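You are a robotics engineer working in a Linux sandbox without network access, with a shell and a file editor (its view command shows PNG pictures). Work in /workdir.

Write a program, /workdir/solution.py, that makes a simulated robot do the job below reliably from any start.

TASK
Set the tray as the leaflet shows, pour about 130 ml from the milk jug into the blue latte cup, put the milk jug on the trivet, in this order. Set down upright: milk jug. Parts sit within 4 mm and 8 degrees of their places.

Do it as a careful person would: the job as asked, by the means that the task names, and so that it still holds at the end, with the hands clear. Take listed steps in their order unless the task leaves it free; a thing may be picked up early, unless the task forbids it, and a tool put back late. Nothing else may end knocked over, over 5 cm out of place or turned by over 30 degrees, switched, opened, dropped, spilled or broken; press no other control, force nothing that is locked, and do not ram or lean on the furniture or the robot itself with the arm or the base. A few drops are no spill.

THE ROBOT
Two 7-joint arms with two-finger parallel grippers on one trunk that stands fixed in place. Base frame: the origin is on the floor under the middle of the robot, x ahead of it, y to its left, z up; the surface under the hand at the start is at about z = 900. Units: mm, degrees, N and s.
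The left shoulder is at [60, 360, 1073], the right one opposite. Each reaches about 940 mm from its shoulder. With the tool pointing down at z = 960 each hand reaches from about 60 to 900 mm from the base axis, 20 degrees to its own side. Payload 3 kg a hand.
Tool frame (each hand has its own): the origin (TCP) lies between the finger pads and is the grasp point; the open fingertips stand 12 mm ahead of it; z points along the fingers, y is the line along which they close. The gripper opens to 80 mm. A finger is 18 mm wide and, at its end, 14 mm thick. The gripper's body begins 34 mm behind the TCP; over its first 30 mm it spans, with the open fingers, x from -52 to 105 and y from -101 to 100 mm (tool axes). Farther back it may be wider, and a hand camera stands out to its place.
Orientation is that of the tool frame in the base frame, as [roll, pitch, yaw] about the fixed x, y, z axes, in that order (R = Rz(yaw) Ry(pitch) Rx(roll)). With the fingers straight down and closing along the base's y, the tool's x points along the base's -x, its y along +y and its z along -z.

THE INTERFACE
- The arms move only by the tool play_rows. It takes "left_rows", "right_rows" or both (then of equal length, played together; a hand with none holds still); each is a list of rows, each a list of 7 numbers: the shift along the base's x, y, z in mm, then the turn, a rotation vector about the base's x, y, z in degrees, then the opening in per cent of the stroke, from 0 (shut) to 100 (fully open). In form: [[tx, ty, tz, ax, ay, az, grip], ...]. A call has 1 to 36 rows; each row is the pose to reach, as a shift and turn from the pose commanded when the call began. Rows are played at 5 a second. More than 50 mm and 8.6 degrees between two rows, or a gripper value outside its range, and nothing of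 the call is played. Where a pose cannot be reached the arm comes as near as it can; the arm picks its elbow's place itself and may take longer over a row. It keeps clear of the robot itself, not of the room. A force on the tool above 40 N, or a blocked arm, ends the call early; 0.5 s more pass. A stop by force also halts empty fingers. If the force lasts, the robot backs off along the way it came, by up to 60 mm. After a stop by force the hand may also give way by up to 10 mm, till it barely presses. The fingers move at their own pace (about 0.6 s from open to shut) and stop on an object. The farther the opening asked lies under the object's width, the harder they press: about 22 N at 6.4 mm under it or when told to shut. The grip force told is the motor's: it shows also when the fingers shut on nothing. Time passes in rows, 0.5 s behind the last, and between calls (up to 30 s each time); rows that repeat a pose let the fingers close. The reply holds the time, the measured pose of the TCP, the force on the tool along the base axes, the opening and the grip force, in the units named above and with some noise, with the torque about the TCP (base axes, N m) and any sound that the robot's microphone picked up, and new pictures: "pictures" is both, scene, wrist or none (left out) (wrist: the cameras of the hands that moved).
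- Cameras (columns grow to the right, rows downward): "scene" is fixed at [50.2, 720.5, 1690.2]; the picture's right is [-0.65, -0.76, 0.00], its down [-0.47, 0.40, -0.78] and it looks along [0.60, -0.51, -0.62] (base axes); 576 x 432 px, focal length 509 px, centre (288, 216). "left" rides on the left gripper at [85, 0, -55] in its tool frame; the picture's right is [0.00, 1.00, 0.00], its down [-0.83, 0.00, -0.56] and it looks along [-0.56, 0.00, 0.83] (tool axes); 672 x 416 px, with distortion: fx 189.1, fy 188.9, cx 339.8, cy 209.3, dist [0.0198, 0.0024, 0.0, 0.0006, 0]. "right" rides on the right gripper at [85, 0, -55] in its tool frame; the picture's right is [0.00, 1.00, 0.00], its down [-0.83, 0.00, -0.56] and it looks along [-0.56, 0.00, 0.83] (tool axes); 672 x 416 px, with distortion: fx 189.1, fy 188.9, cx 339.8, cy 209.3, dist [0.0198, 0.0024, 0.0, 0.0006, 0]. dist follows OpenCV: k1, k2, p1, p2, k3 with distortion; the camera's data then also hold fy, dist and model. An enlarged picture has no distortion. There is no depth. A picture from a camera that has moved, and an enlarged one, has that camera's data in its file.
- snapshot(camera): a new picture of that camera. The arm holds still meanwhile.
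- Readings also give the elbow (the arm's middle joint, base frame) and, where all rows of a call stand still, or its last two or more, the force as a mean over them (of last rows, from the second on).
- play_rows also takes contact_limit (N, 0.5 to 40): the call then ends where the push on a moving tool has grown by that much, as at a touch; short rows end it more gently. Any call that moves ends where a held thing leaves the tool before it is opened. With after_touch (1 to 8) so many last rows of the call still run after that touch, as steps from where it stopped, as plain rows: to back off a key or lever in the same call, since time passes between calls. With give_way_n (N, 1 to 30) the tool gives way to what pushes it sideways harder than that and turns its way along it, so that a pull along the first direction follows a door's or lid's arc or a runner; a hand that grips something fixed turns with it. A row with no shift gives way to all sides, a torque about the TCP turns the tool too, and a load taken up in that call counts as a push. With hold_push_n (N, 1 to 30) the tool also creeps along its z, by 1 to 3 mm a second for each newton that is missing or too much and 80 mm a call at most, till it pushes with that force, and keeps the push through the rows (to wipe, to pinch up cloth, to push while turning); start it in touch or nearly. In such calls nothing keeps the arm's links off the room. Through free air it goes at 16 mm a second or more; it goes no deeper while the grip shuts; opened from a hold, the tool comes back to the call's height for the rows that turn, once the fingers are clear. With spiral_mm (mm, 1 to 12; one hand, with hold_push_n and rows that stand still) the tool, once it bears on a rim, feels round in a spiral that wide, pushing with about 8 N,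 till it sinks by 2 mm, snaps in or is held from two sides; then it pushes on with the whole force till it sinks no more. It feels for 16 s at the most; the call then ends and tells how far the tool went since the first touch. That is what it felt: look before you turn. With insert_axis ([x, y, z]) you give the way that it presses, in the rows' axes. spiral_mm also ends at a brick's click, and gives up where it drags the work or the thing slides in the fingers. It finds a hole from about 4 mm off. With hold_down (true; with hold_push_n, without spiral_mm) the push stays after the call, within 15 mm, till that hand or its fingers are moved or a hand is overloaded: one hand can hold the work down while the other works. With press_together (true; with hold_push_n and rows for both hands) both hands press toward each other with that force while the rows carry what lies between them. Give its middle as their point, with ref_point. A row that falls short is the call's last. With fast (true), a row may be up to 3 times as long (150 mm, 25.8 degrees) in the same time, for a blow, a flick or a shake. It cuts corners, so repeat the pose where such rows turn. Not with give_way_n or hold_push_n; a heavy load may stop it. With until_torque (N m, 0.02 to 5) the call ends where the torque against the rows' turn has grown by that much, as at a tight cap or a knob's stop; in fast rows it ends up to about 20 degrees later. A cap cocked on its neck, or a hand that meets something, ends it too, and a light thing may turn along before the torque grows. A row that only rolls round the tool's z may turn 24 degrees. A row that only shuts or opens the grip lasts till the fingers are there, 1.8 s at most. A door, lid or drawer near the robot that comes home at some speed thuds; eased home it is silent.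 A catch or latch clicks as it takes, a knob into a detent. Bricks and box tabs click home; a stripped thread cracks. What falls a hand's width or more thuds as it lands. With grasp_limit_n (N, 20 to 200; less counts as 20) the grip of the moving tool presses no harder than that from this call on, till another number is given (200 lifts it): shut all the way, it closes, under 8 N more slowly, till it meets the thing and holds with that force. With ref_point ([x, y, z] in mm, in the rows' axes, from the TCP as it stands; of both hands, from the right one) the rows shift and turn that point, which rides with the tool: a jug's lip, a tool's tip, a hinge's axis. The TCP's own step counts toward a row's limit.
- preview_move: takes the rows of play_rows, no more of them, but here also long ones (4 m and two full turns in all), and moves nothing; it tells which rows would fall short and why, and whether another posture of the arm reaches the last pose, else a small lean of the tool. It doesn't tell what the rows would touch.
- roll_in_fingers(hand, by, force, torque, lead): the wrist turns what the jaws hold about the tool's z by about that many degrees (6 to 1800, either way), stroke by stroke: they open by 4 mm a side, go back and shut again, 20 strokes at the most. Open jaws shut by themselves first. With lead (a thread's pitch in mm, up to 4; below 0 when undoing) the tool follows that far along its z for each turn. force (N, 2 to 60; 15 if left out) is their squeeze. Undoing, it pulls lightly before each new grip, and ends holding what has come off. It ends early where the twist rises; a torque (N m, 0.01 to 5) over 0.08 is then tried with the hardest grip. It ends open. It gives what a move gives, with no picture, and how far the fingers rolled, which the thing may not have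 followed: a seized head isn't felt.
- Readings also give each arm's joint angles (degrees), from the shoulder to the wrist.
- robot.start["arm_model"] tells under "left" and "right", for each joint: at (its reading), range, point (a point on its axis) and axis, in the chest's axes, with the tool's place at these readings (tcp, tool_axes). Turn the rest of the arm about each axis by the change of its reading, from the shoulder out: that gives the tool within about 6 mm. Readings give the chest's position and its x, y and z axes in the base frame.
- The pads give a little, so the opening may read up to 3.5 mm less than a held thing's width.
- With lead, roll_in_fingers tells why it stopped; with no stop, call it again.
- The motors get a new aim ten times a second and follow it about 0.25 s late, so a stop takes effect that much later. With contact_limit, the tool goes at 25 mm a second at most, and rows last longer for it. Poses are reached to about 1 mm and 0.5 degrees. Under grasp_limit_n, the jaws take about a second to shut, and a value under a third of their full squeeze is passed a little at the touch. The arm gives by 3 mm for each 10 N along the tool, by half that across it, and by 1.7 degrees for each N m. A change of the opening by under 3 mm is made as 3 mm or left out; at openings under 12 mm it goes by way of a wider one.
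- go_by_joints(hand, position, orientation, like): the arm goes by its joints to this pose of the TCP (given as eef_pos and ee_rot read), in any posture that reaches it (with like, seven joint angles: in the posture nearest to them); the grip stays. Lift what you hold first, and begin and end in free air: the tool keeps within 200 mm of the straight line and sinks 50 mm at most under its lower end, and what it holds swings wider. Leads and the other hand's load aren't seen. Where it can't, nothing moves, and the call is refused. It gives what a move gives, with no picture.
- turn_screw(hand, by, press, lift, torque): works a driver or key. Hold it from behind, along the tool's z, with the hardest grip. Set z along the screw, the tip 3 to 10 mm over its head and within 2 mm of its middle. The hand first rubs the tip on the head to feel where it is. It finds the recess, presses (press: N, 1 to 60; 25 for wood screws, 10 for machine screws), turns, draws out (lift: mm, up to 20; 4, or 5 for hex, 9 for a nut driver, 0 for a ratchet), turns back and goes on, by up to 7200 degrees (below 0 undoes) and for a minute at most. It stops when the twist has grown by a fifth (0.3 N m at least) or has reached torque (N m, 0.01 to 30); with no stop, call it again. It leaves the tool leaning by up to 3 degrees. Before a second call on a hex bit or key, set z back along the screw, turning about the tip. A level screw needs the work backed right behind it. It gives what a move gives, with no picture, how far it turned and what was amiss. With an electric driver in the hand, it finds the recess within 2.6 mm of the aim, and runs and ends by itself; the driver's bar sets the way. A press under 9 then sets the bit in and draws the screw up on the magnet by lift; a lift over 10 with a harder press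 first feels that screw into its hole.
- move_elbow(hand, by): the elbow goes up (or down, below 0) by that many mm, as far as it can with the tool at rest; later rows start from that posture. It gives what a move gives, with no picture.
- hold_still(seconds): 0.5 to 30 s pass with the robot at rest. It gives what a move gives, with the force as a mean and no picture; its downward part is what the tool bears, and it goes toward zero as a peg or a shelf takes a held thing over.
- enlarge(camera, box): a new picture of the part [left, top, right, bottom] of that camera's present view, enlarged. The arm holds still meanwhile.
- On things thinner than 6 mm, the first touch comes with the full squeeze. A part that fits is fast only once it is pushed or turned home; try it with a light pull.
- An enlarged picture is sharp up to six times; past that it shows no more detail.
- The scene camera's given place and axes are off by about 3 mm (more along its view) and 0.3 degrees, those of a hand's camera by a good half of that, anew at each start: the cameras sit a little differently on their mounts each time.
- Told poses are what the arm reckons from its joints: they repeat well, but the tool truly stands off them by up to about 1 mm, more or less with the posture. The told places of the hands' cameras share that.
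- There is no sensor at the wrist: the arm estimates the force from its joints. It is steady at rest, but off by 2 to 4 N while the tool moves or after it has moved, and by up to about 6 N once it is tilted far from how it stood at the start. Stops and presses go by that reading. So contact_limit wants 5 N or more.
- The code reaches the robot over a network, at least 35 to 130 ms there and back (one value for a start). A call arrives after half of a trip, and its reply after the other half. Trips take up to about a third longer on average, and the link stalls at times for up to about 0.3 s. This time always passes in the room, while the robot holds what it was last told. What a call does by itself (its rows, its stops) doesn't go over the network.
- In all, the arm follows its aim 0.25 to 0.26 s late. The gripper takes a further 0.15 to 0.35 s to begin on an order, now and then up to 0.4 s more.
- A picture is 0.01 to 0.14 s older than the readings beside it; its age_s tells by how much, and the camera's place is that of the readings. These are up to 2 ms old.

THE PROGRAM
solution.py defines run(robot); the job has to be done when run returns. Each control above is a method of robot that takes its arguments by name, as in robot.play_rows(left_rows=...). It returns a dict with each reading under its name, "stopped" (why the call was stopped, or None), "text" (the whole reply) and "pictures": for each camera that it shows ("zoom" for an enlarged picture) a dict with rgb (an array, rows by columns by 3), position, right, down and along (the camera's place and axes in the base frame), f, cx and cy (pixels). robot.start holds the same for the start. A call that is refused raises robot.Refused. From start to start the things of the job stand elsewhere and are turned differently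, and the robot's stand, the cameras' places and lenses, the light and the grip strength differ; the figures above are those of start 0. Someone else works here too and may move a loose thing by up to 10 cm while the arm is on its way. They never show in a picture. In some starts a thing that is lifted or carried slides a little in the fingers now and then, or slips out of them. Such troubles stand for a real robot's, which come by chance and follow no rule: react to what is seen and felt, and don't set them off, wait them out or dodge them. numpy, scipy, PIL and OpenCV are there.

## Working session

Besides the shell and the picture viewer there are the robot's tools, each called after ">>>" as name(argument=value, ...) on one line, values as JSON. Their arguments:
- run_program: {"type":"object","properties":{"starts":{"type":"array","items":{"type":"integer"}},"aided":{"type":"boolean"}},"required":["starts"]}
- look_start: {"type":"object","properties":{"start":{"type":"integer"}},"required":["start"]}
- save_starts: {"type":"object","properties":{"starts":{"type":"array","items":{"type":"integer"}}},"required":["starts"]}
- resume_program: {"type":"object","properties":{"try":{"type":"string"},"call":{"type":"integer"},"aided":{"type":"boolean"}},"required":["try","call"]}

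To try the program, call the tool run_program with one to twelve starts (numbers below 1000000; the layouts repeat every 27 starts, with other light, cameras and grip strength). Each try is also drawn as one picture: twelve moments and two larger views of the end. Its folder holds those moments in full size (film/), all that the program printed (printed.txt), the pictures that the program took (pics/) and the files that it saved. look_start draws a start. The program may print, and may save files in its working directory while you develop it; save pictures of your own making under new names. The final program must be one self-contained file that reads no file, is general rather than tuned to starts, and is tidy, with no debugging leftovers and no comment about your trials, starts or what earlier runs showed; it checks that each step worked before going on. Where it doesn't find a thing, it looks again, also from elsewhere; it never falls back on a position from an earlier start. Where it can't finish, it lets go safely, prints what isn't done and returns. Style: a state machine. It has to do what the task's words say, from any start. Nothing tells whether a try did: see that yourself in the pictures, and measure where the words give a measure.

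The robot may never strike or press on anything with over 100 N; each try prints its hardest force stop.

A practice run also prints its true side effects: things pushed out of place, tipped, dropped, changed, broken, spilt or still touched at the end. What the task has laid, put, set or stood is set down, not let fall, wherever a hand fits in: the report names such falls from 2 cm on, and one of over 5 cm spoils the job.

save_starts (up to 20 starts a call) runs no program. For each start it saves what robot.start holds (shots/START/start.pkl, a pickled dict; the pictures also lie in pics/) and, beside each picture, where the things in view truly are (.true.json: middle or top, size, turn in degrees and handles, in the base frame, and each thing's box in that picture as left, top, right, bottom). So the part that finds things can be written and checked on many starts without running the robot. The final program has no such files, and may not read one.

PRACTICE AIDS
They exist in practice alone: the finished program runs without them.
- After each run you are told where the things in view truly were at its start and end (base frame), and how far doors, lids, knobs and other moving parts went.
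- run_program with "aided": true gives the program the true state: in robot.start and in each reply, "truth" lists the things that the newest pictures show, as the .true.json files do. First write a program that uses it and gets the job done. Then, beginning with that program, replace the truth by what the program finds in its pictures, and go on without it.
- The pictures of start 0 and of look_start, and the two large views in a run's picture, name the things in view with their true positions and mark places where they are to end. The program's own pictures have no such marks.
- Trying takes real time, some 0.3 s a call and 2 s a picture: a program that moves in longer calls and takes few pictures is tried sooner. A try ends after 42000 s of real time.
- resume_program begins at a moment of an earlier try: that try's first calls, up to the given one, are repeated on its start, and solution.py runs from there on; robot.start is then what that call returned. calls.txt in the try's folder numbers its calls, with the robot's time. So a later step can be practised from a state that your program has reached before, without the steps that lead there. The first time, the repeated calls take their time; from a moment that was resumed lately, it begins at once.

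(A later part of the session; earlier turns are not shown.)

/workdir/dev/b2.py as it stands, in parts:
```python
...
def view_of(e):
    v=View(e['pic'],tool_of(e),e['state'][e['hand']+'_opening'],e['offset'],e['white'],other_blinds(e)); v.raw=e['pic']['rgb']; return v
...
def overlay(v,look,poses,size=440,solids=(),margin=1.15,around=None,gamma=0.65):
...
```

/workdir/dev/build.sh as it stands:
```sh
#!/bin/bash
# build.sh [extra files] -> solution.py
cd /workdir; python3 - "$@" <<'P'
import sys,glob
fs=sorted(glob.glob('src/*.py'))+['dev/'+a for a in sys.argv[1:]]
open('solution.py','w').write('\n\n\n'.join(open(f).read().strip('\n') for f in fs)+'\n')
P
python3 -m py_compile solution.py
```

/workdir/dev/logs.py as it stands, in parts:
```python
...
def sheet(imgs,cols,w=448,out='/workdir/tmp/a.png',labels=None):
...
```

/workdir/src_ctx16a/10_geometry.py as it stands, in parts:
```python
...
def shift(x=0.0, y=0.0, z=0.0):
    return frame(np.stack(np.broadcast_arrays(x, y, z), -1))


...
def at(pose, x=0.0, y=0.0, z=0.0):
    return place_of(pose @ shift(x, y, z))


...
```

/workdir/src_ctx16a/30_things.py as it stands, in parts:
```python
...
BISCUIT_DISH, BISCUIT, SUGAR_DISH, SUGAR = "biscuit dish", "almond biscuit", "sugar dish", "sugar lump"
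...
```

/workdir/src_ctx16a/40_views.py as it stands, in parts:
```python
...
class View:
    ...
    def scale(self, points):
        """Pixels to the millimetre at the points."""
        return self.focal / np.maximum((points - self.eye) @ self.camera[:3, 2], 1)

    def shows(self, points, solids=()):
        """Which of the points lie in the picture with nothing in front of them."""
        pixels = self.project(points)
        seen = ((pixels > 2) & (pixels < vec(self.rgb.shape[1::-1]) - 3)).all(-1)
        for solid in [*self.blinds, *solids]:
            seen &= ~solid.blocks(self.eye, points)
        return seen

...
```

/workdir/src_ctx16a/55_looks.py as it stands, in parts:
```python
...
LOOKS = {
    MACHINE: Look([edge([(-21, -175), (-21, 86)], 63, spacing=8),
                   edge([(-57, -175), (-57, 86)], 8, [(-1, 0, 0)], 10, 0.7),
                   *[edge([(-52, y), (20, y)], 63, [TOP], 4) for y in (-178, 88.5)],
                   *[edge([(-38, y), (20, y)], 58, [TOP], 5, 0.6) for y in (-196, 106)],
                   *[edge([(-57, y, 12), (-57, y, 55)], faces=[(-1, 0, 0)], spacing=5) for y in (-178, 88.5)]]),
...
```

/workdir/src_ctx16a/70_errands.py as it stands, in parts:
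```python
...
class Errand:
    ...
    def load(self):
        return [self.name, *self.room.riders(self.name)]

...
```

>>> run_program(starts=[1042,1045,1046,1051], aided=true)

```text
start 1042: the program ran to its end; ended at 676 s after 448 calls; force stops 0; side effects: none; picture: runs/052_start1042/film.png
truly, at the start (base frame, mm): serving board middle [655.0, 260.0, 908.0], turned -90.0 degrees; latte saucer middle [710.0, -9.0, 920.0], turned -92.0 degrees; blue latte cup middle [825.0, 343.0, 932.0], turned 108.0 degrees; biscuit dish middle [795.0, -156.0, 918.0], turned -142.0 degrees; sugar dish middle [578.0, -184.0, 919.0], turned 169.0 degrees; almond biscuit middle [659.0, -182.0, 920.0], turned 36.0 degrees; sugar lump middle [725.0, -112.0, 918.0], turned 163.0 degrees; latte spoon middle [589.0, -36.0, 923.0], turned -92.0 degrees; milk jug middle [814.0, 181.0, 955.0], turned -113.0 degrees; trivet middle [911.0, -15.0, 904.0], turned -153.0 degrees; crockery board middle [669.0, -80.0, 909.0], turned -92.0 degrees
truly, at the end (base frame, mm): serving board middle [655.0, 260.0, 908.0], turned -90.0 degrees; latte saucer middle [655.0, 339.0, 921.0], turned -36.0 degrees; blue latte cup middle [654.0, 356.0, 951.0], turned 92.0 degrees; biscuit dish middle [689.0, 212.0, 922.0], turned -115.0 degrees; sugar dish middle [688.0, 139.0, 920.0], turned -178.0 degrees; almond biscuit middle [690.0, 213.0, 929.0], turned 89.0 degrees; sugar lump middle [689.0, 138.0, 927.0], turned -180.0 degrees; latte spoon middle [602.0, 180.0, 915.0], turned -89.0 degrees; milk jug middle [874.0, 28.0, 963.0], turned 150.0 degrees; trivet middle [884.0, 22.0, 904.0], turned -151.0 degrees; crockery board middle [667.0, -79.0, 909.0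], turned -92.0 degrees
truly, parts that move: grind button slides from 0 (shut) to 2 (open) mm: -0 at the start, -0 to -0 on the way, -0 at the end; steam wand turns from 0 (shut) to 45 (open) degrees: -0 at the start, -0 to -0 on the way, -0 at the end; top coffee cabinet drawer slides from 0 (shut) to 475 (open) mm: 0 at the start, 0 to 0 on the way, 0 at the end; second coffee cabinet drawer slides from 0 (shut) to 475 (open) mm: 0 at the start, 0 to 0 on the way, 0 at the end; steam wand joint turns from 0 (shut) to 50 (open) degrees: -0 at the start, -0 to -0 on the way, -0 at the end; two-cup button slides from 0 (shut) to 2 (open) mm: -0 at the start, -0 to -0 on the way, -0 at the end; one-cup button slides from 0 (shut) to 2 (open) mm: -0 at the start, -0 to -0 on the way, -0 at the end; dose dial turns from 0 (shut) to 60 (open) degrees: 60 at the start, 60 to 60 on the way, 60 at the end
almond biscuit: the almond biscuit is not where it was
Done, with 125 ml of milk.

start 1045: the program ran to its end; ended at 664 s after 461 calls; force stops 0; side effects: none; picture: runs/052_start1045/film.png
truly, at the start (base frame, mm): serving board middle [495.0, 112.0, 908.0], turned -87.0 degrees; latte saucer middle [568.0, -173.0, 920.0], turned -90.0 degrees; blue latte cup middle [676.0, 184.0, 932.0], turned 110.0 degrees; biscuit dish middle [502.0, -398.0, 921.0], turned 100.0 degrees; sugar dish middle [450.0, -318.0, 919.0], turned 1.0 degrees; almond biscuit middle [616.0, -362.0, 920.0], turned -176.0 degrees; sugar lump middle [603.0, -413.0, 912.0], turned -146.0 degrees; latte spoon middle [448.0, -205.0, 923.0], turned -90.0 degrees; milk jug middle [665.0, 36.0, 955.0], turned -118.0 degrees; trivet middle [759.0, -155.0, 904.0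], turned -36.0 degrees; power button middle [802.0, 224.0, 1192.0], slid to -0.0 (shut 0.0, open 2.0); grind button middle [796.0, 224.0, 1168.0], slid to -0.0 (shut 0.0, open 2.0); dose dial middle [793.0, 181.0, 1176.0], turned to 60.0 degrees (shut 0.0, open 60.0); program button middle [799.0, 136.0, 1180.0], slid to -0.0 (shut 0.0, open 2.0); one-cup button middle [799.0, 105.0, 1180.0], slid to -0.0 (shut 0.0, open 2.0); two-cup button middle [799.0, 74.0, 1180.0], slid to -0.0 (shut 0.0, open 2.0)
truly, at the end (base frame, mm): serving board middle [495.0, 112.0, 908.0], turned -87.0 degrees; latte saucer middle [492.0, 191.0, 921.0], turned -101.0 degrees; blue latte cup middle [491.0, 208.0, 951.0], turned 93.0 degrees; biscuit dish middle [532.0, 66.0, 922.0], turned 122.0 degrees; sugar dish middle [535.0, -9.0, 920.0], turned -46.0 degrees; almond biscuit middle [532.0, 65.0, 929.0], turned -110.0 degrees; sugar lump middle [533.0, -9.0, 927.0], turned -87.0 degrees; latte spoon middle [448.0, 31.0, 915.0], turned -87.0 degrees; milk jug middle [739.0, -108.0, 963.0], turned 152.0 degrees; trivet middle [749.0, -113.0, 904.0], turned -25.0 degrees; power button middle [802.0, 224.0, 1192.0], slid to -0.0 (shut 0.0, open 2.0); grind button middle [796.0, 224.0, 1168.0], slid to -0.0 (shut 0.0, open 2.0); dose dial middle [793.0, 181.0, 1176.0], turned to 60.0 degrees (shut 0.0, open 60.0); program button middle [799.0, 136.0, 1180.0], slid to -0.0 (shut 0.0, open 2.0); one-cup button middle [799.0, 105.0, 1180.0], slid to -0.0 (shut 0.0, open 2.0); two-cup button middle [799.0, 74.0, 1180.0], slid to -0.0 (shut 0.0, open 2.0)
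truly, parts that move: power button slides from 0 (shut) to 2 (open) mm: -0 at the start, -0 to -0 on the way, -0 at the end; grind button slides from 0 (shut) to 2 (open) mm: -0 at the start, -0 to -0 on the way, -0 at the end; dose dial turns from 0 (shut) to 60 (open) degrees: 60 at the start, 60 to 60 on the way, 60 at the end; program button slides from 0 (shut) to 2 (open) mm: -0 at the start, -0 to -0 on the way, -0 at the end; one-cup button slides from 0 (shut) to 2 (open) mm: -0 at the start, -0 to -0 on the way, -0 at the end; two-cup button slides from 0 (shut) to 2 (open) mm: -0 at the start, -0 to -0 on the way, -0 at the end; steam dial turns from 0 (shut) to 60 (open) degrees: 0 at the start, 0 to 0 on the way, 0 at the end; steam wand turns from 0 (shut) to 45 (open) degrees: -0 at the start, -0 to -0 on the way, -0 at the end
latte saucer: the right arm was stopped: stopped in row 5 (right hand): the held thing left the tool; the commanded pose is now the measured one
sugar lump: the sugar lump is not where it was
sugar lump: the sugar lump is not where it was
sugar lump: the sugar lump is not where it was
sugar lump: the sugar lump is not where it was
Done, with 130 ml of milk.

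start 1046: the program ran to its end; ended at 645 s after 419 calls; force stops 0; side effects: none; picture: runs/052_start1046/film.png
truly, at the start (base frame, mm): serving board middle [600.0, 172.0, 908.0], turned -91.0 degrees; latte saucer middle [681.0, -119.0, 920.0], turned -88.0 degrees; blue latte cup middle [776.0, 234.0, 932.0], turned 110.0 degrees; biscuit dish middle [609.0, -334.0, 921.0], turned 85.0 degrees; sugar dish middle [754.0, -236.0, 919.0], turned -22.0 degrees; almond biscuit middle [695.0, -357.0, 915.0], turned 131.0 degrees; sugar lump middle [563.0, -263.0, 918.0], turned -70.0 degrees; latte spoon middle [563.0, -156.0, 923.0], turned -88.0 degrees; milk jug middle [765.0, 86.0, 955.0], turned -118.0 degrees; trivet middle [897.0, -123.0, 904.0], turned -156.0 degrees; crockery board middle [646.0, -193.0, 909.0], turned -88.0 degrees
truly, at the end (base frame, mm): serving board middle [600.0, 172.0, 908.0], turned -91.0 degrees; latte saucer middle [602.0, 251.0, 921.0], turned -57.0 degrees; blue latte cup middle [602.0, 267.0, 951.0], turned 91.0 degrees; biscuit dish middle [635.0, 124.0, 922.0], turned 84.0 degrees; sugar dish middle [634.0, 50.0, 920.0], turned 11.0 degrees; almond biscuit middle [633.0, 125.0, 929.0], turned -171.0 degrees; sugar lump middle [632.0, 50.0, 927.0], turned 0.0 degrees; latte spoon middle [547.0, 94.0, 915.0], turned -91.0 degrees; milk jug middle [899.0, -72.0, 963.0], turned 149.0 degrees; trivet middle [908.0, -77.0, 904.0], turned -154.0 degrees; crockery board middle [646.0, -193.0, 909.0], turned -88.0 degrees
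truly, parts that move: power button slides from 0 (shut) to 2 (open) mm: -0 at the start, -0 to -0 on the way, -0 at the end; grind button slides from 0 (shut) to 2 (open) mm: -0 at the start, -0 to -0 on the way, -0 at the end; dose dial turns from 0 (shut) to 60 (open) degrees: 60 at the start, 60 to 60 on the way, 60 at the end; program button slides from 0 (shut) to 2 (open) mm: -0 at the start, -0 to -0 on the way, -0 at the end; one-cup button slides from 0 (shut) to 2 (open) mm: -0 at the start, -0 to -0 on the way, -0 at the end; two-cup button slides from 0 (shut) to 2 (open) mm: -0 at the start, -0 to -0 on the way, -0 at the end; steam wand turns from 0 (shut) to 45 (open) degrees: -0 at the start, -0 to -0 on the way, -0 at the end; steam dial turns from 0 (shut) to 60 (open) degrees: 0 at the start, 0 to 0 on the way, 0 at the end
Done, with 133 ml of milk.

start 1051: the program ran to its end; ended at 708 s after 497 calls; force stops 0; side effects: none; picture: runs/052_start1051/film.png
truly, at the start (base frame, mm): serving board middle [555.0, 210.0, 908.0], turned -90.0 degrees; latte saucer middle [635.0, -87.0, 920.0], turned 157.0 degrees; blue latte cup middle [726.0, 284.0, 932.0], turned 110.0 degrees; biscuit dish middle [704.0, -228.0, 919.0], turned -83.0 degrees; sugar dish middle [515.0, -214.0, 919.0], turned 166.0 degrees; almond biscuit middle [660.0, -304.0, 920.0], turned 162.0 degrees; sugar lump middle [507.0, -322.0, 908.0], turned 180.0 degrees; latte spoon middle [499.0, -109.0, 923.0], turned -92.0 degrees; milk jug middle [715.0, 136.0, 955.0], turned -118.0 degrees; trivet middle [851.0, -70.0, 904.0], turned 112.0 degrees; dose dial middle [843.0, 281.0, 1176.0], turned to 60.0 degrees (shut 0.0, open 60.0); power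 button middle [852.0, 324.0, 1192.0], slid to -0.0 (shut 0.0, open 2.0); grind button middle [846.0, 324.0, 1168.0], slid to -0.0 (shut 0.0, open 2.0); program button middle [849.0, 236.0, 1180.0], slid to -0.0 (shut 0.0, open 2.0); one-cup button middle [849.0, 205.0, 1180.0], slid to -0.0 (shut 0.0, open 2.0); two-cup button middle [849.0, 174.0, 1180.0], slid to -0.0 (shut 0.0, open 2.0)
truly, at the end (base frame, mm): serving board middle [555.0, 210.0, 908.0], turned -90.0 degrees; latte saucer middle [555.0, 287.0, 921.0], turned 127.0 degrees; blue latte cup middle [556.0, 304.0, 951.0], turned 91.0 degrees; biscuit dish middle [589.0, 162.0, 922.0], turned -46.0 degrees; sugar dish middle [590.0, 87.0, 920.0], turned -169.0 degrees; almond biscuit middle [589.0, 161.0, 929.0], turned -172.0 degrees; sugar lump middle [588.0, 87.0, 927.0], turned 89.0 degrees; latte spoon middle [503.0, 131.0, 915.0], turned -90.0 degrees; milk jug middle [844.0, -20.0, 963.0], turned 150.0 degrees; trivet middle [854.0, -25.0, 904.0], turned 112.0 degrees; dose dial middle [843.0, 281.0, 1176.0], turned to 60.0 degrees (shut 0.0, open 60.0); power button middle [852.0, 324.0, 1192.0], slid to -0.0 (shut 0.0, open 2.0); grind button middle [846.0, 324.0, 1168.0], slid to -0.0 (shut 0.0, open 2.0); program button middle [849.0, 236.0, 1180.0], slid to -0.0 (shut 0.0, open 2.0); one-cup button middle [849.0, 205.0, 1180.0], slid to -0.0 (shut 0.0, open 2.0); two-cup button middle [849.0, 174.0, 1180.0], slid to -0.0 (shut 0.0, open 2.0)
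truly, parts that move: dose dial turns from 0 (shut) to 60 (open) degrees: 60 at the start, 60 to 60 on the way, 60 at the end; power button slides from 0 (shut) to 2 (open) mm: -0 at the start, -0 to -0 on the way, -0 at the end; grind button slides from 0 (shut) to 2 (open) mm: -0 at the start, -0 to -0 on the way, -0 at the end; program button slides from 0 (shut) to 2 (open) mm: -0 at the start, -0 to -0 on the way, -0 at the end; one-cup button slides from 0 (shut) to 2 (open) mm: -0 at the start, -0 to -0 on the way, -0 at the end; two-cup button slides from 0 (shut) to 2 (open) mm: -0 at the start, -0 to -0 on the way, -0 at the end; steam wand turns from 0 (shut) to 45 (open) degrees: -0 at the start, -0 to -0 on the way, -0 at the end; steam dial turns from 0 (shut) to 60 (open) degrees: 0 at the start, 0 to 0 on the way, 0 at the end
sugar lump: the sugar lump is not where it was
milk jug: only 122 ml are in the cup
Done, with 126 ml of milk.
```

```bash
cd /workdir && bash dev/build.sh; for s in 1042 1046; do echo == $s; grep -E "trivet|crumbs" runs/052_start$s/dev.txt | cut -c1-130 | head -14; done; for s in 1045 1051; do echo == $s; grep -E "lump" runs/052_start$s/dev.txt | grep -v "recover\|search\|placed" | cut -c1-150 | head -26; done
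```

```text
== 1042
 62  104.3   #51 spot trivet True 0.70* | 0.64* err [ 1.  -0.6  0. ] tilt 0.0/0 cpu 0.9
284  431.8 look_for_crumbs trivet
289  448.2   #143 track trivet lr True 0.60/0.32/0.61/0.33 moved 0.9 err [ 0.1 -0.5  0. ] tilt 0.0/0 
291  448.2   crumbs [921.7 -74.2 901.5]
291  448.2 approach trivet right o 19.8 q [ 12  25  11  62 -10  80 -98]
295  460.5   #146 track trivet r True 0.59/0.31/0.60/0.32 moved 0.4 err [ 0.2 -0.9  0. ] tilt 0.0/0 
297  463.5   #147 track trivet r True 0.60/0.30/0.67/0.37 moved 5.6 err [-3.9  2.9  0. ] tilt 0.0/0 
297  463.5 take trivet right o 24.0 q [   8   57   24   62  -23   35 -178]
300  467.4 carry trivet right o 24.0 q [  10   64   23   54  -24   36 -179]
301  472.1   TRUTH MOVED trivet [911.0, -16.0, 905.0] [884.0, 22.0, 904.0] yaw -153.0 -151.0 tilt 0
302  472.1   #148 track trivet r True 0.63/0.28/0.66/0.30 moved 3.5 err [ 0.6 -0.5  0. ] tilt 0.0/0 
302  472.1 set_down trivet right o 24.0 q [  13   61   22   59  -25   33 -174]
303  474.2 check trivet right o 24.0 q [  10   54   23   67  -25   32 -173]
307  481.9   #150 track trivet lr True 0.62/0.34/0.62/0.34 moved 0.5 err [ 0.1 -0.4  0. ] tilt 0.0/0 
== 1046
 50   79.0   #41 spot trivet True 0.67* | 0.65* err [-0.  -2.3  0. ] tilt 0.0/0 cpu 0.9
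258  380.1 look_for_crumbs trivet
263  399.2   #127 track trivet lr True 0.62/0.34/0.62/0.34 moved 1.4 err [ 0.3 -0.9  0. ] tilt 0.0/0 
265  399.2   crumbs [ 870.8 -177.2  901.5]
265  399.2 approach trivet right o 25.2 q [  3  26  11  59  -8  81 -77]
269  416.4   #130 track trivet r True 0.62/0.34/0.63/0.35 moved 0.6 err [ 0.5 -1.4  0. ] tilt 0.0/0 
271  419.3   #131 track trivet r True 0.63/0.35/0.65/0.37 moved 1.0 err [ 0.7 -0.5  0. ] tilt 0.0/0 
271  419.3 take trivet right o 25.2 q [   6   45   15   80  -36   31 -139]
274  423.1 carry trivet right o 25.2 q [   6   51   15   74  -36   31 -140]
275  427.8   TRUTH MOVED trivet [898.0, -123.0, 906.0] [908.0, -77.0, 904.0] yaw -156.0 -154.0 tilt 0
276  427.8   #132 track trivet r True 0.64/0.31/0.63/0.30 moved 3.2 err [-0.4 -0.8  0. ] tilt 0.0/0 
277  429.4 set_down trivet right o 25.1 q [  10   56   15   64  -36   36 -140]
278  430.6 check trivet right o 25.2 q [  10   50   15   71  -36   35 -138]
282  441.3   #134 track trivet lr True 0.63/0.35/0.63/0.35 moved 1.9 err [-0.3 -1.7  0. ] tilt 0.0/0 
== 1045
 46   43.5   #39 spot lump True 0.69* 0.57! 0.54! 0.52! | 0.69* 0.24! err [-0.9  1.8  2.3] tilt 31.3/29 yaw -0.4 cpu 7.9
 90  134.3   TRUTH MOVED lump [603.0, -413.0, 912.0] [612.0, -421.0, 908.0] yaw -146.0 -140.0 tilt 90
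193  278.0 approach lump right o 41.6 q [ -9 -49   0 131   1  98  -9]
197  291.1   #96 track lump r True 0.36/0.08/0.46/0.18 moved 11.9 err [-4.1  2.  12.3] tilt 42.4/0 yaw -0.7 
199  293.8   #97 track lump r True 0.38/0.10/0.55/0.27 moved 6.4 err [-2.6  5.9  7.5] tilt 43.8/0 yaw -40.1 
199  293.8 SETBACK the sugar lump is not where it was 
199  293.8 approach lump right o 29.9 q [  24    4  -33  132   23   40 -150]
202  306.2   #98 track lump r True 0.34/0.06/0.56/0.28 moved 7.6 err [-0.4  5.3 13.7] tilt 23.3/0 yaw -39.6 
202  306.2 SETBACK the sugar lump is not where it was 
202  306.2 approach lump right o 29.9 q [ 19  23 -45 115  58  80  38]
204  309.3   #99 track lump r True 0.22/-0.06/0.62/0.34 moved 6.2 err [-2.3  5.3 11.4] tilt 6.0/0 yaw -0.3 
204  309.3 SETBACK the sugar lump is not where it was 
204  309.3 approach lump right o 29.9 q [ 38   2 -47 137  37  31  52]
206  313.0   #100 track lump r True 0.55/0.27/0.80/0.52 moved 13.9 err [ 0.4  0.8 -1.6] tilt 0.8/0 yaw -0.2 
206  313.0 SETBACK the sugar lump is not where it was 
206  313.0 approach lump right o 29.9 q [ 34  18 -46 114  23  65  27]
208  315.1   #101 track lump r True 0.76/0.48/0.76/0.48 moved 0.3 err [ 0.6  0.7 -1.6] tilt 1.2/0 yaw 0.1 
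211  317.4   #102 track lump r True 0.77/0.49/0.77/0.49 moved 0.3 err [ 0.8  0.7 -1.5] tilt 2.0/0 yaw -0.4 
211  317.4 take lump right o 29.9 q [ 39  17 -46 124  17  46  32]
217  324.1   #103 track lump r True 0.67/0.21/0.71/0.29 moved 0.9 err [ 1.4 -0.2 -1.8] tilt 2.1/1 yaw 0.7 held o=15.4
217  324.1 carry lump right o 15.4 q [ 42  16 -49 124  16  46  33]
218  328.6 set_down lump right o 15.4 q [ 64  14 -29 118  10  48  27]
221  328.6   #106 track lump r True 0.74/0.29/0.75/0.30 moved 0.5 err [ 1.6  1.6 -1.2] tilt 0.3/2 yaw 1.4 held o=15.4
226  337.5 check lump right o 25.3 q [ 64  12 -28 118   8  50  28]
228  337.5   #108 track lump r True 0.82/0.54/0.84/0.56 moved 1.7 err [-1.   0.9 -0.1] tilt 2.8/0 yaw 0.3 
336  490.4   #160 track lump lr True 0.78/0.50/0.78/0.50 moved 0.5 err [-1.1  1.   0.2] tilt 1.3/0 yaw 1.1 
== 1051
 50   44.4   #43 spot lump False 0.31! 0.31! 0.31! 0.30! | 0.20! 0.34! 0.17!  cpu 8.6
 71   87.3   #62 spot lump True 0.56! 0.43! 0.29! 0.29! | 0.53! err [ -88.2 -190.4    3. ] tilt 24.7/0 yaw 0.4 cpu 15.8
191  268.7 approach lump right o 55.8 q [ 49  30 -11  90   7  60  66]
193  275.7   #112 track lump r True 0.48/0.20/0.59/0.27 moved 3.7 err [ -90.2 -187.3    6.9] tilt 10.7/0 yaw -0.0 
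195  277.8   #113 track lump r True 0.50/0.22/0.55/0.27 moved 2.3 err [ -89.6 -189.7    6.8] tilt 12.5/0 yaw -0.4 
198  281.3   #114 track lump r True 0.51/0.23/0.52/0.24 moved 1.5 err [ -91.3 -190.6    6.6] tilt 8.9/0 yaw 0.2 
198  281.3 take lump right o 29.8 q [ 17 -12 -28 152 -44  55 -72]
203  287.8 SETBACK the sugar lump is not where it was 
211  299.3   #118 spot lump False 0.28! 0.15! 0.15! 0.14! | 0.30!  cpu 3.3
223  308.4   #128 spot lump True 0.69* 0.43! 0.41! 0.40! | 0.73* err [ 0.5 -0.2 -1.3] tilt 1.5/0 yaw -1.2 cpu 7.6
223  308.4 approach lump right o 19.6 q [  18  -43  -40  129  -26   87 -103]
227  325.2   #129 track lump r True 0.77/0.49/0.78/0.50 moved 0.6 err [ 0.2  0.4 -1.1] tilt 2.0/0 yaw -0.6 
229  327.1   #130 track lump r True 0.79/0.51/0.80/0.52 moved 0.6 err [ 0.2 -0.1 -0.9] tilt 2.7/0 yaw 0.1 
232  329.4   #131 track lump r True 0.72/0.44/0.72/0.44 moved 0.5 err [ 0.3  0.3 -0.6] tilt 3.4/0 yaw -0.4 
232  329.4 take lump right o 29.6 q [ 38  -6 -34 146  -5  39 -82]
238  335.7   #132 track lump r True 0.66/0.19/0.78/0.26 moved 1.1 err [ 0.5  1.7 -1.2] tilt 3.3/0 yaw -2.0 held o=15.3
238  335.7 carry lump right o 15.3 q [ 38  -7 -33 145  -6  41 -80]
239  340.9 set_down lump right o 15.3 q [ 58  30 -21  94  11  54  34]
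242  340.9   #135 track lump r True 0.79/0.26/0.82/0.27 moved 0.0 err [ 1.5  0.2 -1.2] tilt 0.3/3 yaw -1.5 held o=15.3
246  348.8 check lump right o 25.4 q [ 58  29 -21  94  10  56  35]
248  348.8   #137 track lump r True 0.82/0.54/0.82/0.54 moved 0.5 err [ 0.4 -0.1 -0.4] tilt 2.7/0 yaw -0.2 
350  502.6   #188 track lump lr True 0.77/0.49/0.77/0.49 moved 0.5 err [ 0.6 -0.9  1. ] tilt 1.6/0 yaw 0.6 
481  667.2   #252 track lump lr True 0.77/0.49/0.77/0.49 moved 0.1 err [ 0.8 -0.9  1.5] tilt 1.8/0 yaw 0.5 
```

```bash
cd /workdir && cat src/50_fit.py; grep -n "SUGAR" src/55_looks.py; cat dev/ov.py | head -30; cat dev/b2.py | head -40
```

```text
# ---------------------------------------------------------------- fitting shapes to pictures

TOP, SIDE, INSIDE = (0, 1), (1, 0), (-1, 0)
CHANCE = 0.28   # the share of edges that any picture bears out

# A pose; the share of the edges in sight that the pictures bear out; and how far all its edges outdo chance.
Match = namedtuple("Match", "pose share evidence")


def edge(corners, z=0.0, faces=(TOP, SIDE), spacing=3.0, weight=1.0):
    """Points on a line through the corners, each with its direction, its two faces and its weight.

    A face is given by how far it looks out (to the right of the line) and up. An edge shows where one of its
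    faces is turned to the eye.
    """
    corners = vec(corners)
    if corners.shape[1] == 2:
        corners = np.column_stack([corners, np.full(len(corners), z)])
    way = np.concatenate([[0], np.cumsum(length(np.diff(corners, axis=0)))])
    count = max(2, round(way[-1] / spacing))
    stops = (np.arange(count) + 0.5) * way[-1] / count
    before, points, after = [np.stack([np.interp(stops + d, way, c) for c in corners.T], -1) for d in (-0.3, 0, 0.3)]
    along = unit(after - before)
    out = unit(np.cross(along, UP))
    normals = [np.broadcast_to(f if len(f) == 3 else f[0] * out + f[1] * UP, out.shape) for f in (faces[0], faces[-1])]
    return np.column_stack([points, along, *normals, np.full(count, weight)])


def oval(x, y=None, middle=(0, 0), span=(0, 360)):
    angle = np.radians(np.linspace(*span, 145))
    return middle + np.stack([x * np.cos(angle), (y or x) * np.sin(angle)], -1)


def oblong(x, y, radius=0.0, middle=(0, 0)):
    arcs = [oval(radius, middle=vec(sx * (x - radius), sy * (y - radius)) + middle, span=(90 * i, 90 * i + 90))
            for i, (sx, sy) in enumerate(((1, 1), (-1, 1), (-1, -1), (1, -1)))]
    return np.concatenate(arcs + [arcs[0][:1]])


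class Look:
    """How a thing shows in pictures.

    It is fitted by its edges, or by the outline of a smooth bulk. It is first spotted by a round patch
    (x, z and radius) of some tint: ranges of lightness, redness and blueness, as logarithms against the counter.
    A thing too faint for that has its ways to lie listed, and is tried in each of them everywhere.
    Its lean (degrees) and its rise (mm) are how far it may be off level and off its expected height.
    """

    def __init__(self, edges=(), bulk=None, patch=(0, 0, 0), tint=None, spins=(0,), lean=0, rise=6, lies=None):
        self.edges = np.concatenate(edges) if edges else None
        self.bulk, self.tint, self.spins, self.lean, self.lies = bulk, tint, spins, lean, lies
        self.patch, self.radius = vec(patch[0], 0, patch[1]), patch[2]
        points = bulk if bulk is not None else self.edges[:, :3]
        self.middle = vec(0, 0, np.mean(points[:, 2]))
        self.size = length(points - self.middle).max()
        self.enough = 0.2 if self.size < 100 else 0.07
        self.least_weight = 0.55 * self.edges[:, -1].sum() if edges else 0.0
        self.freedom = vec(100, 100, rise, lean / 2 + 0.3, lean / 2 + 0.3, 30)

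    def seen_from(self, poses, eye):
        """For each pose the edge points, their directions and their weights (none where hidden), in the room."""
        eyes = (eye - place_of(poses))[:, None] @ poses[:, :3, :3]
        if self.bulk is not None:
            ray = unit(eyes - self.middle)
            first = unit(np.cross(ray, (0.6, 0.8, 0)))
            circle = oval(1.0)[:-1:4]
            outward = circle[:, :1] * first + circle[:, 1:] * np.cross(ray, first)
            points = self.bulk[np.argmax(outward @ self.bulk.T, -1)]
            along, weights = np.cross(ray, outward), np.ones(points.shape[:2])
        else:
            points, along, one, other, weights = np.split(self.edges, (3, 6, 9, 12), 1)
            rays = unit(eyes - points)
            facing = np.maximum((rays * one).sum(-1), (rays * other).sum(-1))
            weights = weights[:, 0] * np.clip(8 * facing, 0, 1)
        return apply(poses, points), along @ np.swapaxes(poses[:, :3, :3], 1, 2), weights

    def in_sight(self, pose, view, solids):
        """Whether a view would show enough of its edges."""
        points, _, weights = self.seen_from(pose[None], view.eye)
        return (weights * view.shows(points, solids)).sum() > self.enough * weights.sum()

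    def likeness(self, colours):
        """How well each colour goes with the tint, from 0 to 1."""
        red, green, blue = np.moveaxis(np.log(colours + 0.025), -1, 0)
        tints = np.stack([(red + green + blue) / 3, red - green, blue - green], -1)
        low, high = vec(self.tint).T
        return np.exp(-0.5 * length((tints - np.clip(tints, low, high)) / (0.25, 0.05, 0.07)) ** 2)

    def tinted(self, poses, views, solids=()):
        """For each pose, how much of the patch has the right tint."""
        spread = np.concatenate([oval(part * self.radius)[:-1:18] for part in (0.3, 0.55, 0.75)])
        points = apply(poses, self.patch + np.column_stack([spread, np.zeros(len(spread))]))
        seen = np.array([view.shows(points, solids) for view in views])
        alike = np.array([self.likeness(view.sample(view.project(points), 1.4)) for view in views])
        return (seen * alike).sum((0, 2)) / np.maximum(seen.sum((0, 2)), 4)


def summits(merit, width, count):
    """The rows and the columns of the highest peaks."""
    peaks = np.argwhere((merit >= cv2.dilate(merit, np.ones((width, width)))) & (merit > 0.15 * merit.max() + 0.002))
    return tuple(peaks[np.argsort(-merit[tuple(peaks.T)])[:count]].T)


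def spots(look, views, middle, half):
    """The likeliest places of a thing's patch on a level square: well tinted, with edges all round."""
    step = look.radius / 5
    line = step * np.arange(-int(half / step) - 7, int(half / step) + 8)
    points = middle + np.stack([*np.meshgrid(line, line), np.zeros((len(line),) * 2)], -1)
    total, seen = np.zeros((2, len(line), len(line)))
    for view in views:
        colours = view.sample(view.project(points), 0.4 * step * np.median(view.scale(points)))
        shown = view.shows(points).astype(np.float32)
        down, across = np.gradient(np.log(colours + 0.1), axis=(0, 1))
        ringed = 0.0
        for x, y in oval(1.0)[:-1:12]:
            change = length(x * across + y * down) ** 2
            clear = cv2.dilate(change / (change + 0.07 ** 2), np.ones((3, 3)))
            ringed += np.roll(clear, (-round(5 * y), -round(5 * x)), (0, 1)) / 12
        cover = cv2.blur(shown, (9, 9)) ** 2
        total += cover * ringed ** 2 * np.sqrt(cv2.blur(look.likeness(colours) * shown, (7, 7)) + 1e-6)
        seen += cover
    return points[7:-7, 7:-7][summits(blurred(total / np.maximum(seen, 1), 1.0)[7:-7, 7:-7], 7, 8)]


def glance(look, poses, view, shifts=np.zeros((1, 2))):
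    """How well the picture's grain follows the thing's edges, for each shift in pixels and each pose."""
    points, along, weights = [part[:, ::3] for part in look.seen_from(poses, view.eye)]
    pixels = view.project(points)
    x, y = np.moveaxis(unit(view.project(points + 0.1 * along) - pixels), -1, 0)
    doubled = np.stack([x * x - y * y, 2 * x * y], -1) * (weights / weights.sum(1, keepdims=True))[..., None]
    found = view.sample(np.float32(shifts[:, None, None]) + np.float32(pixels), view.scale(points).mean(), grain)
    return np.einsum("spek,pek->sp", found, np.float32(doubled))


def sweep(look, views, middle, half):
    """The likeliest poses of a faint thing within the square, which is gone through block by block."""
    block, found = np.stack(grid(range(-30, 30, 3), range(-30, 30, 3), (0,)), -1), []
    for x, y in zip(*grid(*[np.arange(-half, half + 30, 60)] * 2)):
        poses = shift(middle[0] + x, middle[1] + y) @ look.lies
        centre = at(poses, *look.middle).mean(0)
        total, seen = np.zeros((len(block), len(poses))), np.zeros((len(block), 1))
        for view in views:
            shown = view.shows(centre + block)
            if shown.any():
                pixels = view.project(centre + block[shown])
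                tinted = np.sqrt(look.likeness(view.sample(pixels, 3.0)))[:, None]
                total[shown] += tinted * glance(look, poses, view, pixels - view.project(centre))
                seen[shown] += 1
        merits = total / np.maximum(seen, 1.5)
        for i in np.ravel_multi_index(summits(merits.max(1).reshape(20, 20), 3, 4), (20, 20)):
            found.append((merits[i].max(), frame(block[i]) @ poses[np.argmax(merits[i])]))
    return [pose for _, pose in sorted(found, key=lambda pair: -pair[0])[:14]]


def nearest_edges(view, pixels, normals, reach):
    """How far along each normal the picture has an edge, and how sure that is; the reach is in pixels."""
    step = max(reach / 2, 0.7)
    stops = step * np.arange(-7, 8, dtype=np.float32)
    pixels, normals = pixels[..., None, :].astype(np.float32), normals[..., None, :].astype(np.float32)
    colours = view.sample(pixels + normals * stops[:, None], 0.7 * step)
    change = (colours[..., 2:, :] - colours[..., :-2, :]) / (colours.mean(-2, keepdims=True) + 0.1)
    change = change + 1.5 * (change - change.mean(-1, keepdims=True))
    before, after = np.roll(change, 1, 1), np.roll(change, -1, 1)
    contrast = np.sqrt(squared((2 * change + before + after) / 4) / 3)
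    clutter = np.minimum(squared(change - before), squared(change - after))[..., 1:-1] / 3
    left, middle, right = contrast[..., :-2], contrast[..., 1:-1], contrast[..., 2:]
    peaks = (middle >= left) & (middle > right)
    bend = np.maximum(4 * middle - 2 * left - 2 * right, 1e-6)
    offsets = stops[2:-2] + step * np.clip((right - left) / bend, -0.5, 0.5)
    clear = middle ** 2 / (middle ** 2 + 0.04 ** 2 + (0.3 * contrast.max(-1, keepdims=True)) ** 2 + 2 * clutter)
    votes = peaks * clear * np.exp(-0.5 * (offsets / reach) ** 2)
    sharp = votes ** 2
    return (sharp * offsets).sum(-1) / (sharp.sum(-1) + 1e-9), votes.max(-1)


def fit(look, starts, views, reach, doubt, solids=(), drift=1.0, anchor=None):
    """Moves each start pose till the thing's edges lie on those in the views. Returns the matches, the best first.

    The reach (mm) is how far off a start may be, the doubt how freely it may shift (mm) and turn (degrees) away from
    the anchor, or else from itself. Each view may drift a little, as the cameras are not quite where they are told.
    """
    poses, count = np.array(starts), 6 + 3 * len(views)
    anchor = starts if anchor is None else anchor
    centres = at(poses, *look.middle)
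    play = []
    for view in views:
        sideways = (0.3 + 0.002 * length(view.eye - centres.mean(0))) * view.scale(centres).mean()
        play += [sideways, sideways, 0.25 / look.size]
    stiffness = 1 / np.concatenate([doubt[:3], np.radians(doubt[3:]), drift * vec(play) + 1e-6]) ** 2
    drifts = np.zeros((len(poses), len(views), 3))
    for radius in np.concatenate([np.geomspace(reach, 0.5, int(3 * np.log2(reach / 0.5)) + 2), [0.5, 0.5]]):
        centres = at(poses, *look.middle)
        moved = np.concatenate([centres - at(anchor, *look.middle), np.radians(turn_between(anchor, poses)),
                                drifts.reshape(len(poses), -1)], 1)
        matrix, pull = np.tile(np.diag(stiffness), (len(poses), 1, 1)), -stiffness * moved
        borne, shown, whole = np.zeros((3, len(poses)))
        for i, view in enumerate(views):
            points, along, weights = look.seen_from(poses, view.eye)
            whole += np.maximum(weights.sum(1), look.least_weight)
            weights = weights * view.shows(points, solids)
            pixels = view.project(points)
            normals = unit(view.project(points + 0.1 * along) - pixels)[..., ::-1] * (1, -1)
            spread = max(radius * np.median(view.scale(centres)), 1.2)
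            outward = pixels - view.project(centres)[:, None]
            drifted = pixels + drifts[:, i, None, :2] + drifts[:, i, None, 2:] * outward
            offsets, sure = nearest_edges(view, drifted, normals, spread)
            deeper = -(normals * (pixels - view.middle)).sum(-1, keepdims=True) / view.focal
            slope = view.scale(points)[..., None] * np.concatenate([normals, deeper], -1) @ view.camera[:3, :3].T
            rates = np.zeros(points.shape[:2] + (count,))
            rates[..., :3], rates[..., 3:6] = slope, np.cross(points - centres[:, None], slope)
            rates[..., 6 + 3 * i:8 + 3 * i], rates[..., 8 + 3 * i] = normals, (normals * outward).sum(-1)
            trusted = rates * (weights * sure * 40 / weights.shape[1] / spread ** 2)[..., None]
            matrix += np.swapaxes(trusted, 1, 2) @ rates
            pull += (trusted * offsets[..., None]).sum(1)
            borne, shown = borne + (weights * sure).sum(1), shown + weights.sum(1)
        change = np.linalg.solve(matrix, pull[..., None])[..., 0]
        poses = frame(change[:, :3]) @ about(centres, turn(np.degrees(change[:, 3:6]))) @ poses
        drifts += change[:, 6:].reshape(drifts.shape)
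    shares = borne / np.maximum(shown, 1.75 * look.enough * whole + 1e-9)
    evidence = (borne - CHANCE * shown) / (whole + 1e-9)
    return [Match(poses[i], shares[i], evidence[i]) for i in np.argsort(-evidence)]


def jitter(pose, look, millimetres, degrees=0.0, count=12):
    """The pose, and others close to it."""
    noise = np.random.default_rng(0).normal(size=(count, 6)) * np.minimum(np.arange(count), 1)[:, None]
    centre = at(pose, *look.middle)
    return frame(noise[:, :3] * millimetres) @ about(centre, turn(noise[:, 3:] * degrees)) @ pose


def sags(pose, look, pinch, drops, angles):
    """The poses that a thing takes as it slides out a little, drops, and swings down about the pinch."""
    (drop, angle), outward = grid(drops, angles), unit(at(pose, *look.middle) - pinch)
    swing = about(pinch, turn(np.outer(angle, unit(np.cross(UP, outward)))))
    return swing @ shift(z=-drop) @ frame(3 * outward) @ pose


def best_fit(look, starts, views, reach, doubt, solids=(), drift=1.0, anchor=None):
    """The best match from these starts, polished."""
    rough = fit(look, starts, views, reach, doubt, solids, drift, anchor)[0].pose
    close = jitter(rough, look, np.minimum(doubt[:3] / 2, 1.3), np.minimum(doubt[3:] / 2, 1.5))
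    return fit(look, close, views, 1.0, doubt, solids, drift, rough if anchor is None else anchor)[0]


def identify(look, starts, views, reach, solids):
    """The best fit of a thing that lies loose, and how much its edges and its tint speak for it."""
    pose, share, _ = best_fit(look, starts, views, reach, look.freedom, solids)
    if look.lies is not None and views:
        share *= np.clip(np.mean([glance(look, pose[None], view) for view in views]) / 0.27, 0, 1)
    return pose, share * min(1.0, 2.5 * look.tinted(pose[None], views, solids)[0])


def leanings(angle, count):
    """Turns by that angle about level axes all round."""
    return turn(place_of(rz(np.linspace(0, 360, count, endpoint=False)) @ shift(x=angle)))


def search(look, views, middle, half):
    """Poses that the thing may have within the square, each with how well it shows."""
    if look.lies is not None:
        guesses = [jitter(pose, look, 1.5, 8) for pose in sweep(look, views, middle, half)]
    else:
        leans = np.concatenate([[frame()], leanings(look.lean, 6)])[:7 if look.lean else 1]
        turns = (leans[:, None] @ rz(vec(look.spins))).reshape(-1, 4, 4) @ frame(-look.patch)
        guesses = [frame(spot) @ turns for spot in spots(look, views, middle + look.patch * UP, half)]
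    found = []
    for starts in guesses:
        showing = [view for view in views if view.shows(at(starts[0], *look.patch))]
        if showing:
            if look.lies is None:
                starts = fit(look, starts, showing, look.radius / 3, look.freedom)[0].pose @ rz(vec(look.spins))
            found.append(identify(look, starts, showing, look.radius / 10 + 1, ()))
    return found


def face_up(pose):
    """The pose of the sugar cube, taken from the face that it most nearly stands on."""
    turns = frame(axes=Rotation.create_group("O").as_matrix())
    poses = pose @ shift(z=8) @ turns @ shift(z=-8)
    return poses[np.argmin(tilt_of(poses) + 0.01 * length(turn_between(pose, poses)))]
44:    SUGAR_DISH: Look(dish_edges(23.8, 18.8, 14, 14.7),
49:    SUGAR: Look([edge(oblong(7.83, 7.83), 15.85, spacing=2), edge(oblong(7.8, 7.8), 0.15, [SIDE], 2, 0.7),
# ov.py RUN thing idx... : truth (red) and later belief (green) on the pictures
from b2 import *
L=load(sys.argv[1]); n=NAME[sys.argv[2]]; ims=[]; lab=[]
for i in map(int,sys.argv[3:]):
    e=L[i]; T={}
    for f in L[:i+1]: T.update(things(f))
    j=i+1
    while j<len(L)-1 and L[j]['call']==L[j-1]['call']+1 and L[j]['hand']!=e['hand'] and L[j]['tag']==e['tag']: j+=1
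    B=L[min(j,len(L)-1)]['beliefs'].get(n)
    ims.append(overlay(view_of(e),LOOKS[n],[true_pose(T[n])]+([B] if B is not None else []),solids=blinds_of(e,n))); lab.append(f"{i} {e['hand']} {e['tag']}")
sheet(ims,min(len(ims),4),w=440,labels=lab)
# offline access to src/*.py and the y0 logs
import glob,sys,pickle,json,os
sys.path.insert(0,'/workdir/dev')
for f in sorted(glob.glob('/workdir/src/*.py')): exec(compile(open(f).read(),f,'exec'))
from logs import load,sheet
np.set_printoptions(precision=2,suppress=True,linewidth=200)
SIZE_Z={TRAY:16,TRIVET:8,SAUCER:21,BISCUIT_DISH:22,SUGAR_DISH:19,BISCUIT:19,SUGAR:16,SPOON:8,CUP:65,JUG:110}
OFFX={CUP:17.5,JUG:11.3}
NAME={'tray':TRAY,'trivet':TRIVET,'saucer':SAUCER,'green':BISCUIT_DISH,'blue':SUGAR_DISH,'biscuit':BISCUIT,'lump':SUGAR,'spoon':SPOON,'cup':CUP,'jug':JUG}
def things(e):
    tr=e.get('truth') or []
    return {t['name']:t for t in (tr['things'] if isinstance(tr,dict) else tr)}
def true_pose(t): return frame(t['centre'])@rz(t['yaw'])@shift(-OFFX.get(t['name'],0),0,-SIZE_Z[t['name']]/2)
def tool_of(e):
    s,h=e['state'],e['hand']
    return frame(s[h+'_eef_pos'],Rotation.from_euler('xyz',s[h+'_ee_rot'],degrees=True).as_matrix())
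import types
_START=pickle.load(open('/workdir/shots/0/start.pkl','rb'))
def other_blinds(e):
    link=types.SimpleNamespace(readings={**_START,**e['state']})
    return Arm(link,'left' if e['hand']=='right' else 'right').blinds()
def view_of(e):
    v=View(e['pic'],tool_of(e),e['state'][e['hand']+'_opening'],e['offset'],e['white'],other_blinds(e)); v.raw=e['pic']['rgb']; return v
def blinds_of(e,name):
    return [s.placed(P) for n,P in e['beliefs'].items() if n not in(name,PLACES.get(name,(None,))[0]) for s in SHAPES[n]]
def overlay(v,look,poses,size=440,solids=(),margin=1.15,around=None,gamma=0.65):
    poses=np.reshape(poses,(-1,4,4))
    u=v.project(look.seen_from(poses[:1],v.eye)[0][0] if around is None else around); lo,hi=u.min(0),u.max(0); c=(lo+hi)/2; k=size/max((hi-lo).max()*margin,20)
    M=np.array([[k,0,size/2-k*c[0]],[0,k,size/2-k*c[1]]]); im=cv2.warpAffine((255*(v.raw/255)**gamma).astype(np.uint8),M,(size,size),flags=cv2.INTER_CUBIC)
    for P,col in zip(poses,((255,0,0),(0,255,0),(255,255,0))):
        p,a,w=look.seen_from(P[None],v.eye); ok=(w[0]>0.05)&v.shows(p[0],solids); u=v.project(p[0])
        for q in u[ok]: cv2.circle(im,tuple(((M[:,:2]@q+M[:,2])*16).astype(int)),20,col,-1,cv2.LINE_AA,4)
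    return im
```

```bash
cd /workdir && export OMP_NUM_THREADS=1 OPENBLAS_NUM_THREADS=1 && sed -n 49,54p src/55_looks.py; grep -n "spot " runs/052_start1051/dev.txt | cut -c1-60 | head -14; cat > tmp/l1.py <<'E'
import sys; sys.path.insert(0,'/workdir/dev')
from b2 import *
L=load('052_start1051'); ims=[]; lab=[]
for P in (shift(507,-322,900),shift(419,-512,903)):
    k=0
    for i,e in enumerate(L[:64]):
        v=view_of(e)
        if v.shows(at(P,z=8)) and i>14 and k<8:
            k+=1; ims.append(overlay(v,LOOKS[SUGAR],[P],300,margin=4)); lab.append(f"{i} {e['hand']} {e['tag']} s{v.scale(at(P,z=8)):.1f}")
sheet(ims,5,w=300,labels=lab)
E
python3 tmp/l1.py
```

```text
    SUGAR: Look([edge(oblong(7.83, 7.83), 15.85, spacing=2), edge(oblong(7.8, 7.8), 0.15, [SIDE], 2, 0.7),
                 *[edge([(7.8 * x, 7.8 * y, 0), (7.8 * x, 7.8 * y, 16)], faces=[(x, 0, 0), (0, y, 0)], spacing=2)
                   for x in (-1, 1) for y in (-1, 1)]],
                patch=(0, 12, 10), tint=((-1, 0.3), (-0.16, 0.07), (-0.08, 0.42)), spins=(0, 30, 60), lean=30,
                lies=LUMP_LIES),
    SPOON: Look([edge(oval(16.7, 11.2, (-44, 0), (12, 348)), 6.5),
2: 10    3.2   #7 spot tray True 0.69* 0.29! 0.26! 0.05! | 0
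3: 16   17.9   #11 spot cup True 0.69* 0.02! | 0.68* err [ 0
4: 18   17.9   #13 spot jug True 0.62* 0.33! 0.31! 0.29! | 0
7: 34   44.4   #27 spot saucer True 0.78* 0.22! 0.18! 0.17! 
8: 36   44.4   #29 spot green True 0.61* 0.16! 0.12! 0.07! |
9: 38   44.4   #31 spot blue True 0.70* 0.23! 0.16! 0.14! | 
10: 42   44.4   #35 spot spoon True 0.75* 0.60! 0.43! 0.38! 
11: 44   44.4   #37 spot biscuit True 0.83* 0.55! 0.54! 0.37
12: 50   44.4   #43 spot lump False 0.31! 0.31! 0.31! 0.30! 
13: 71   87.3   #62 spot lump True 0.56! 0.43! 0.29! 0.29! |
14: 77  107.8   #66 spot trivet True 0.69* | 0.65* err [-0.2
88:211  299.3   #118 spot lump False 0.28! 0.15! 0.15! 0.14!
89:223  308.4   #128 spot lump True 0.69* 0.43! 0.41! 0.40! 
```

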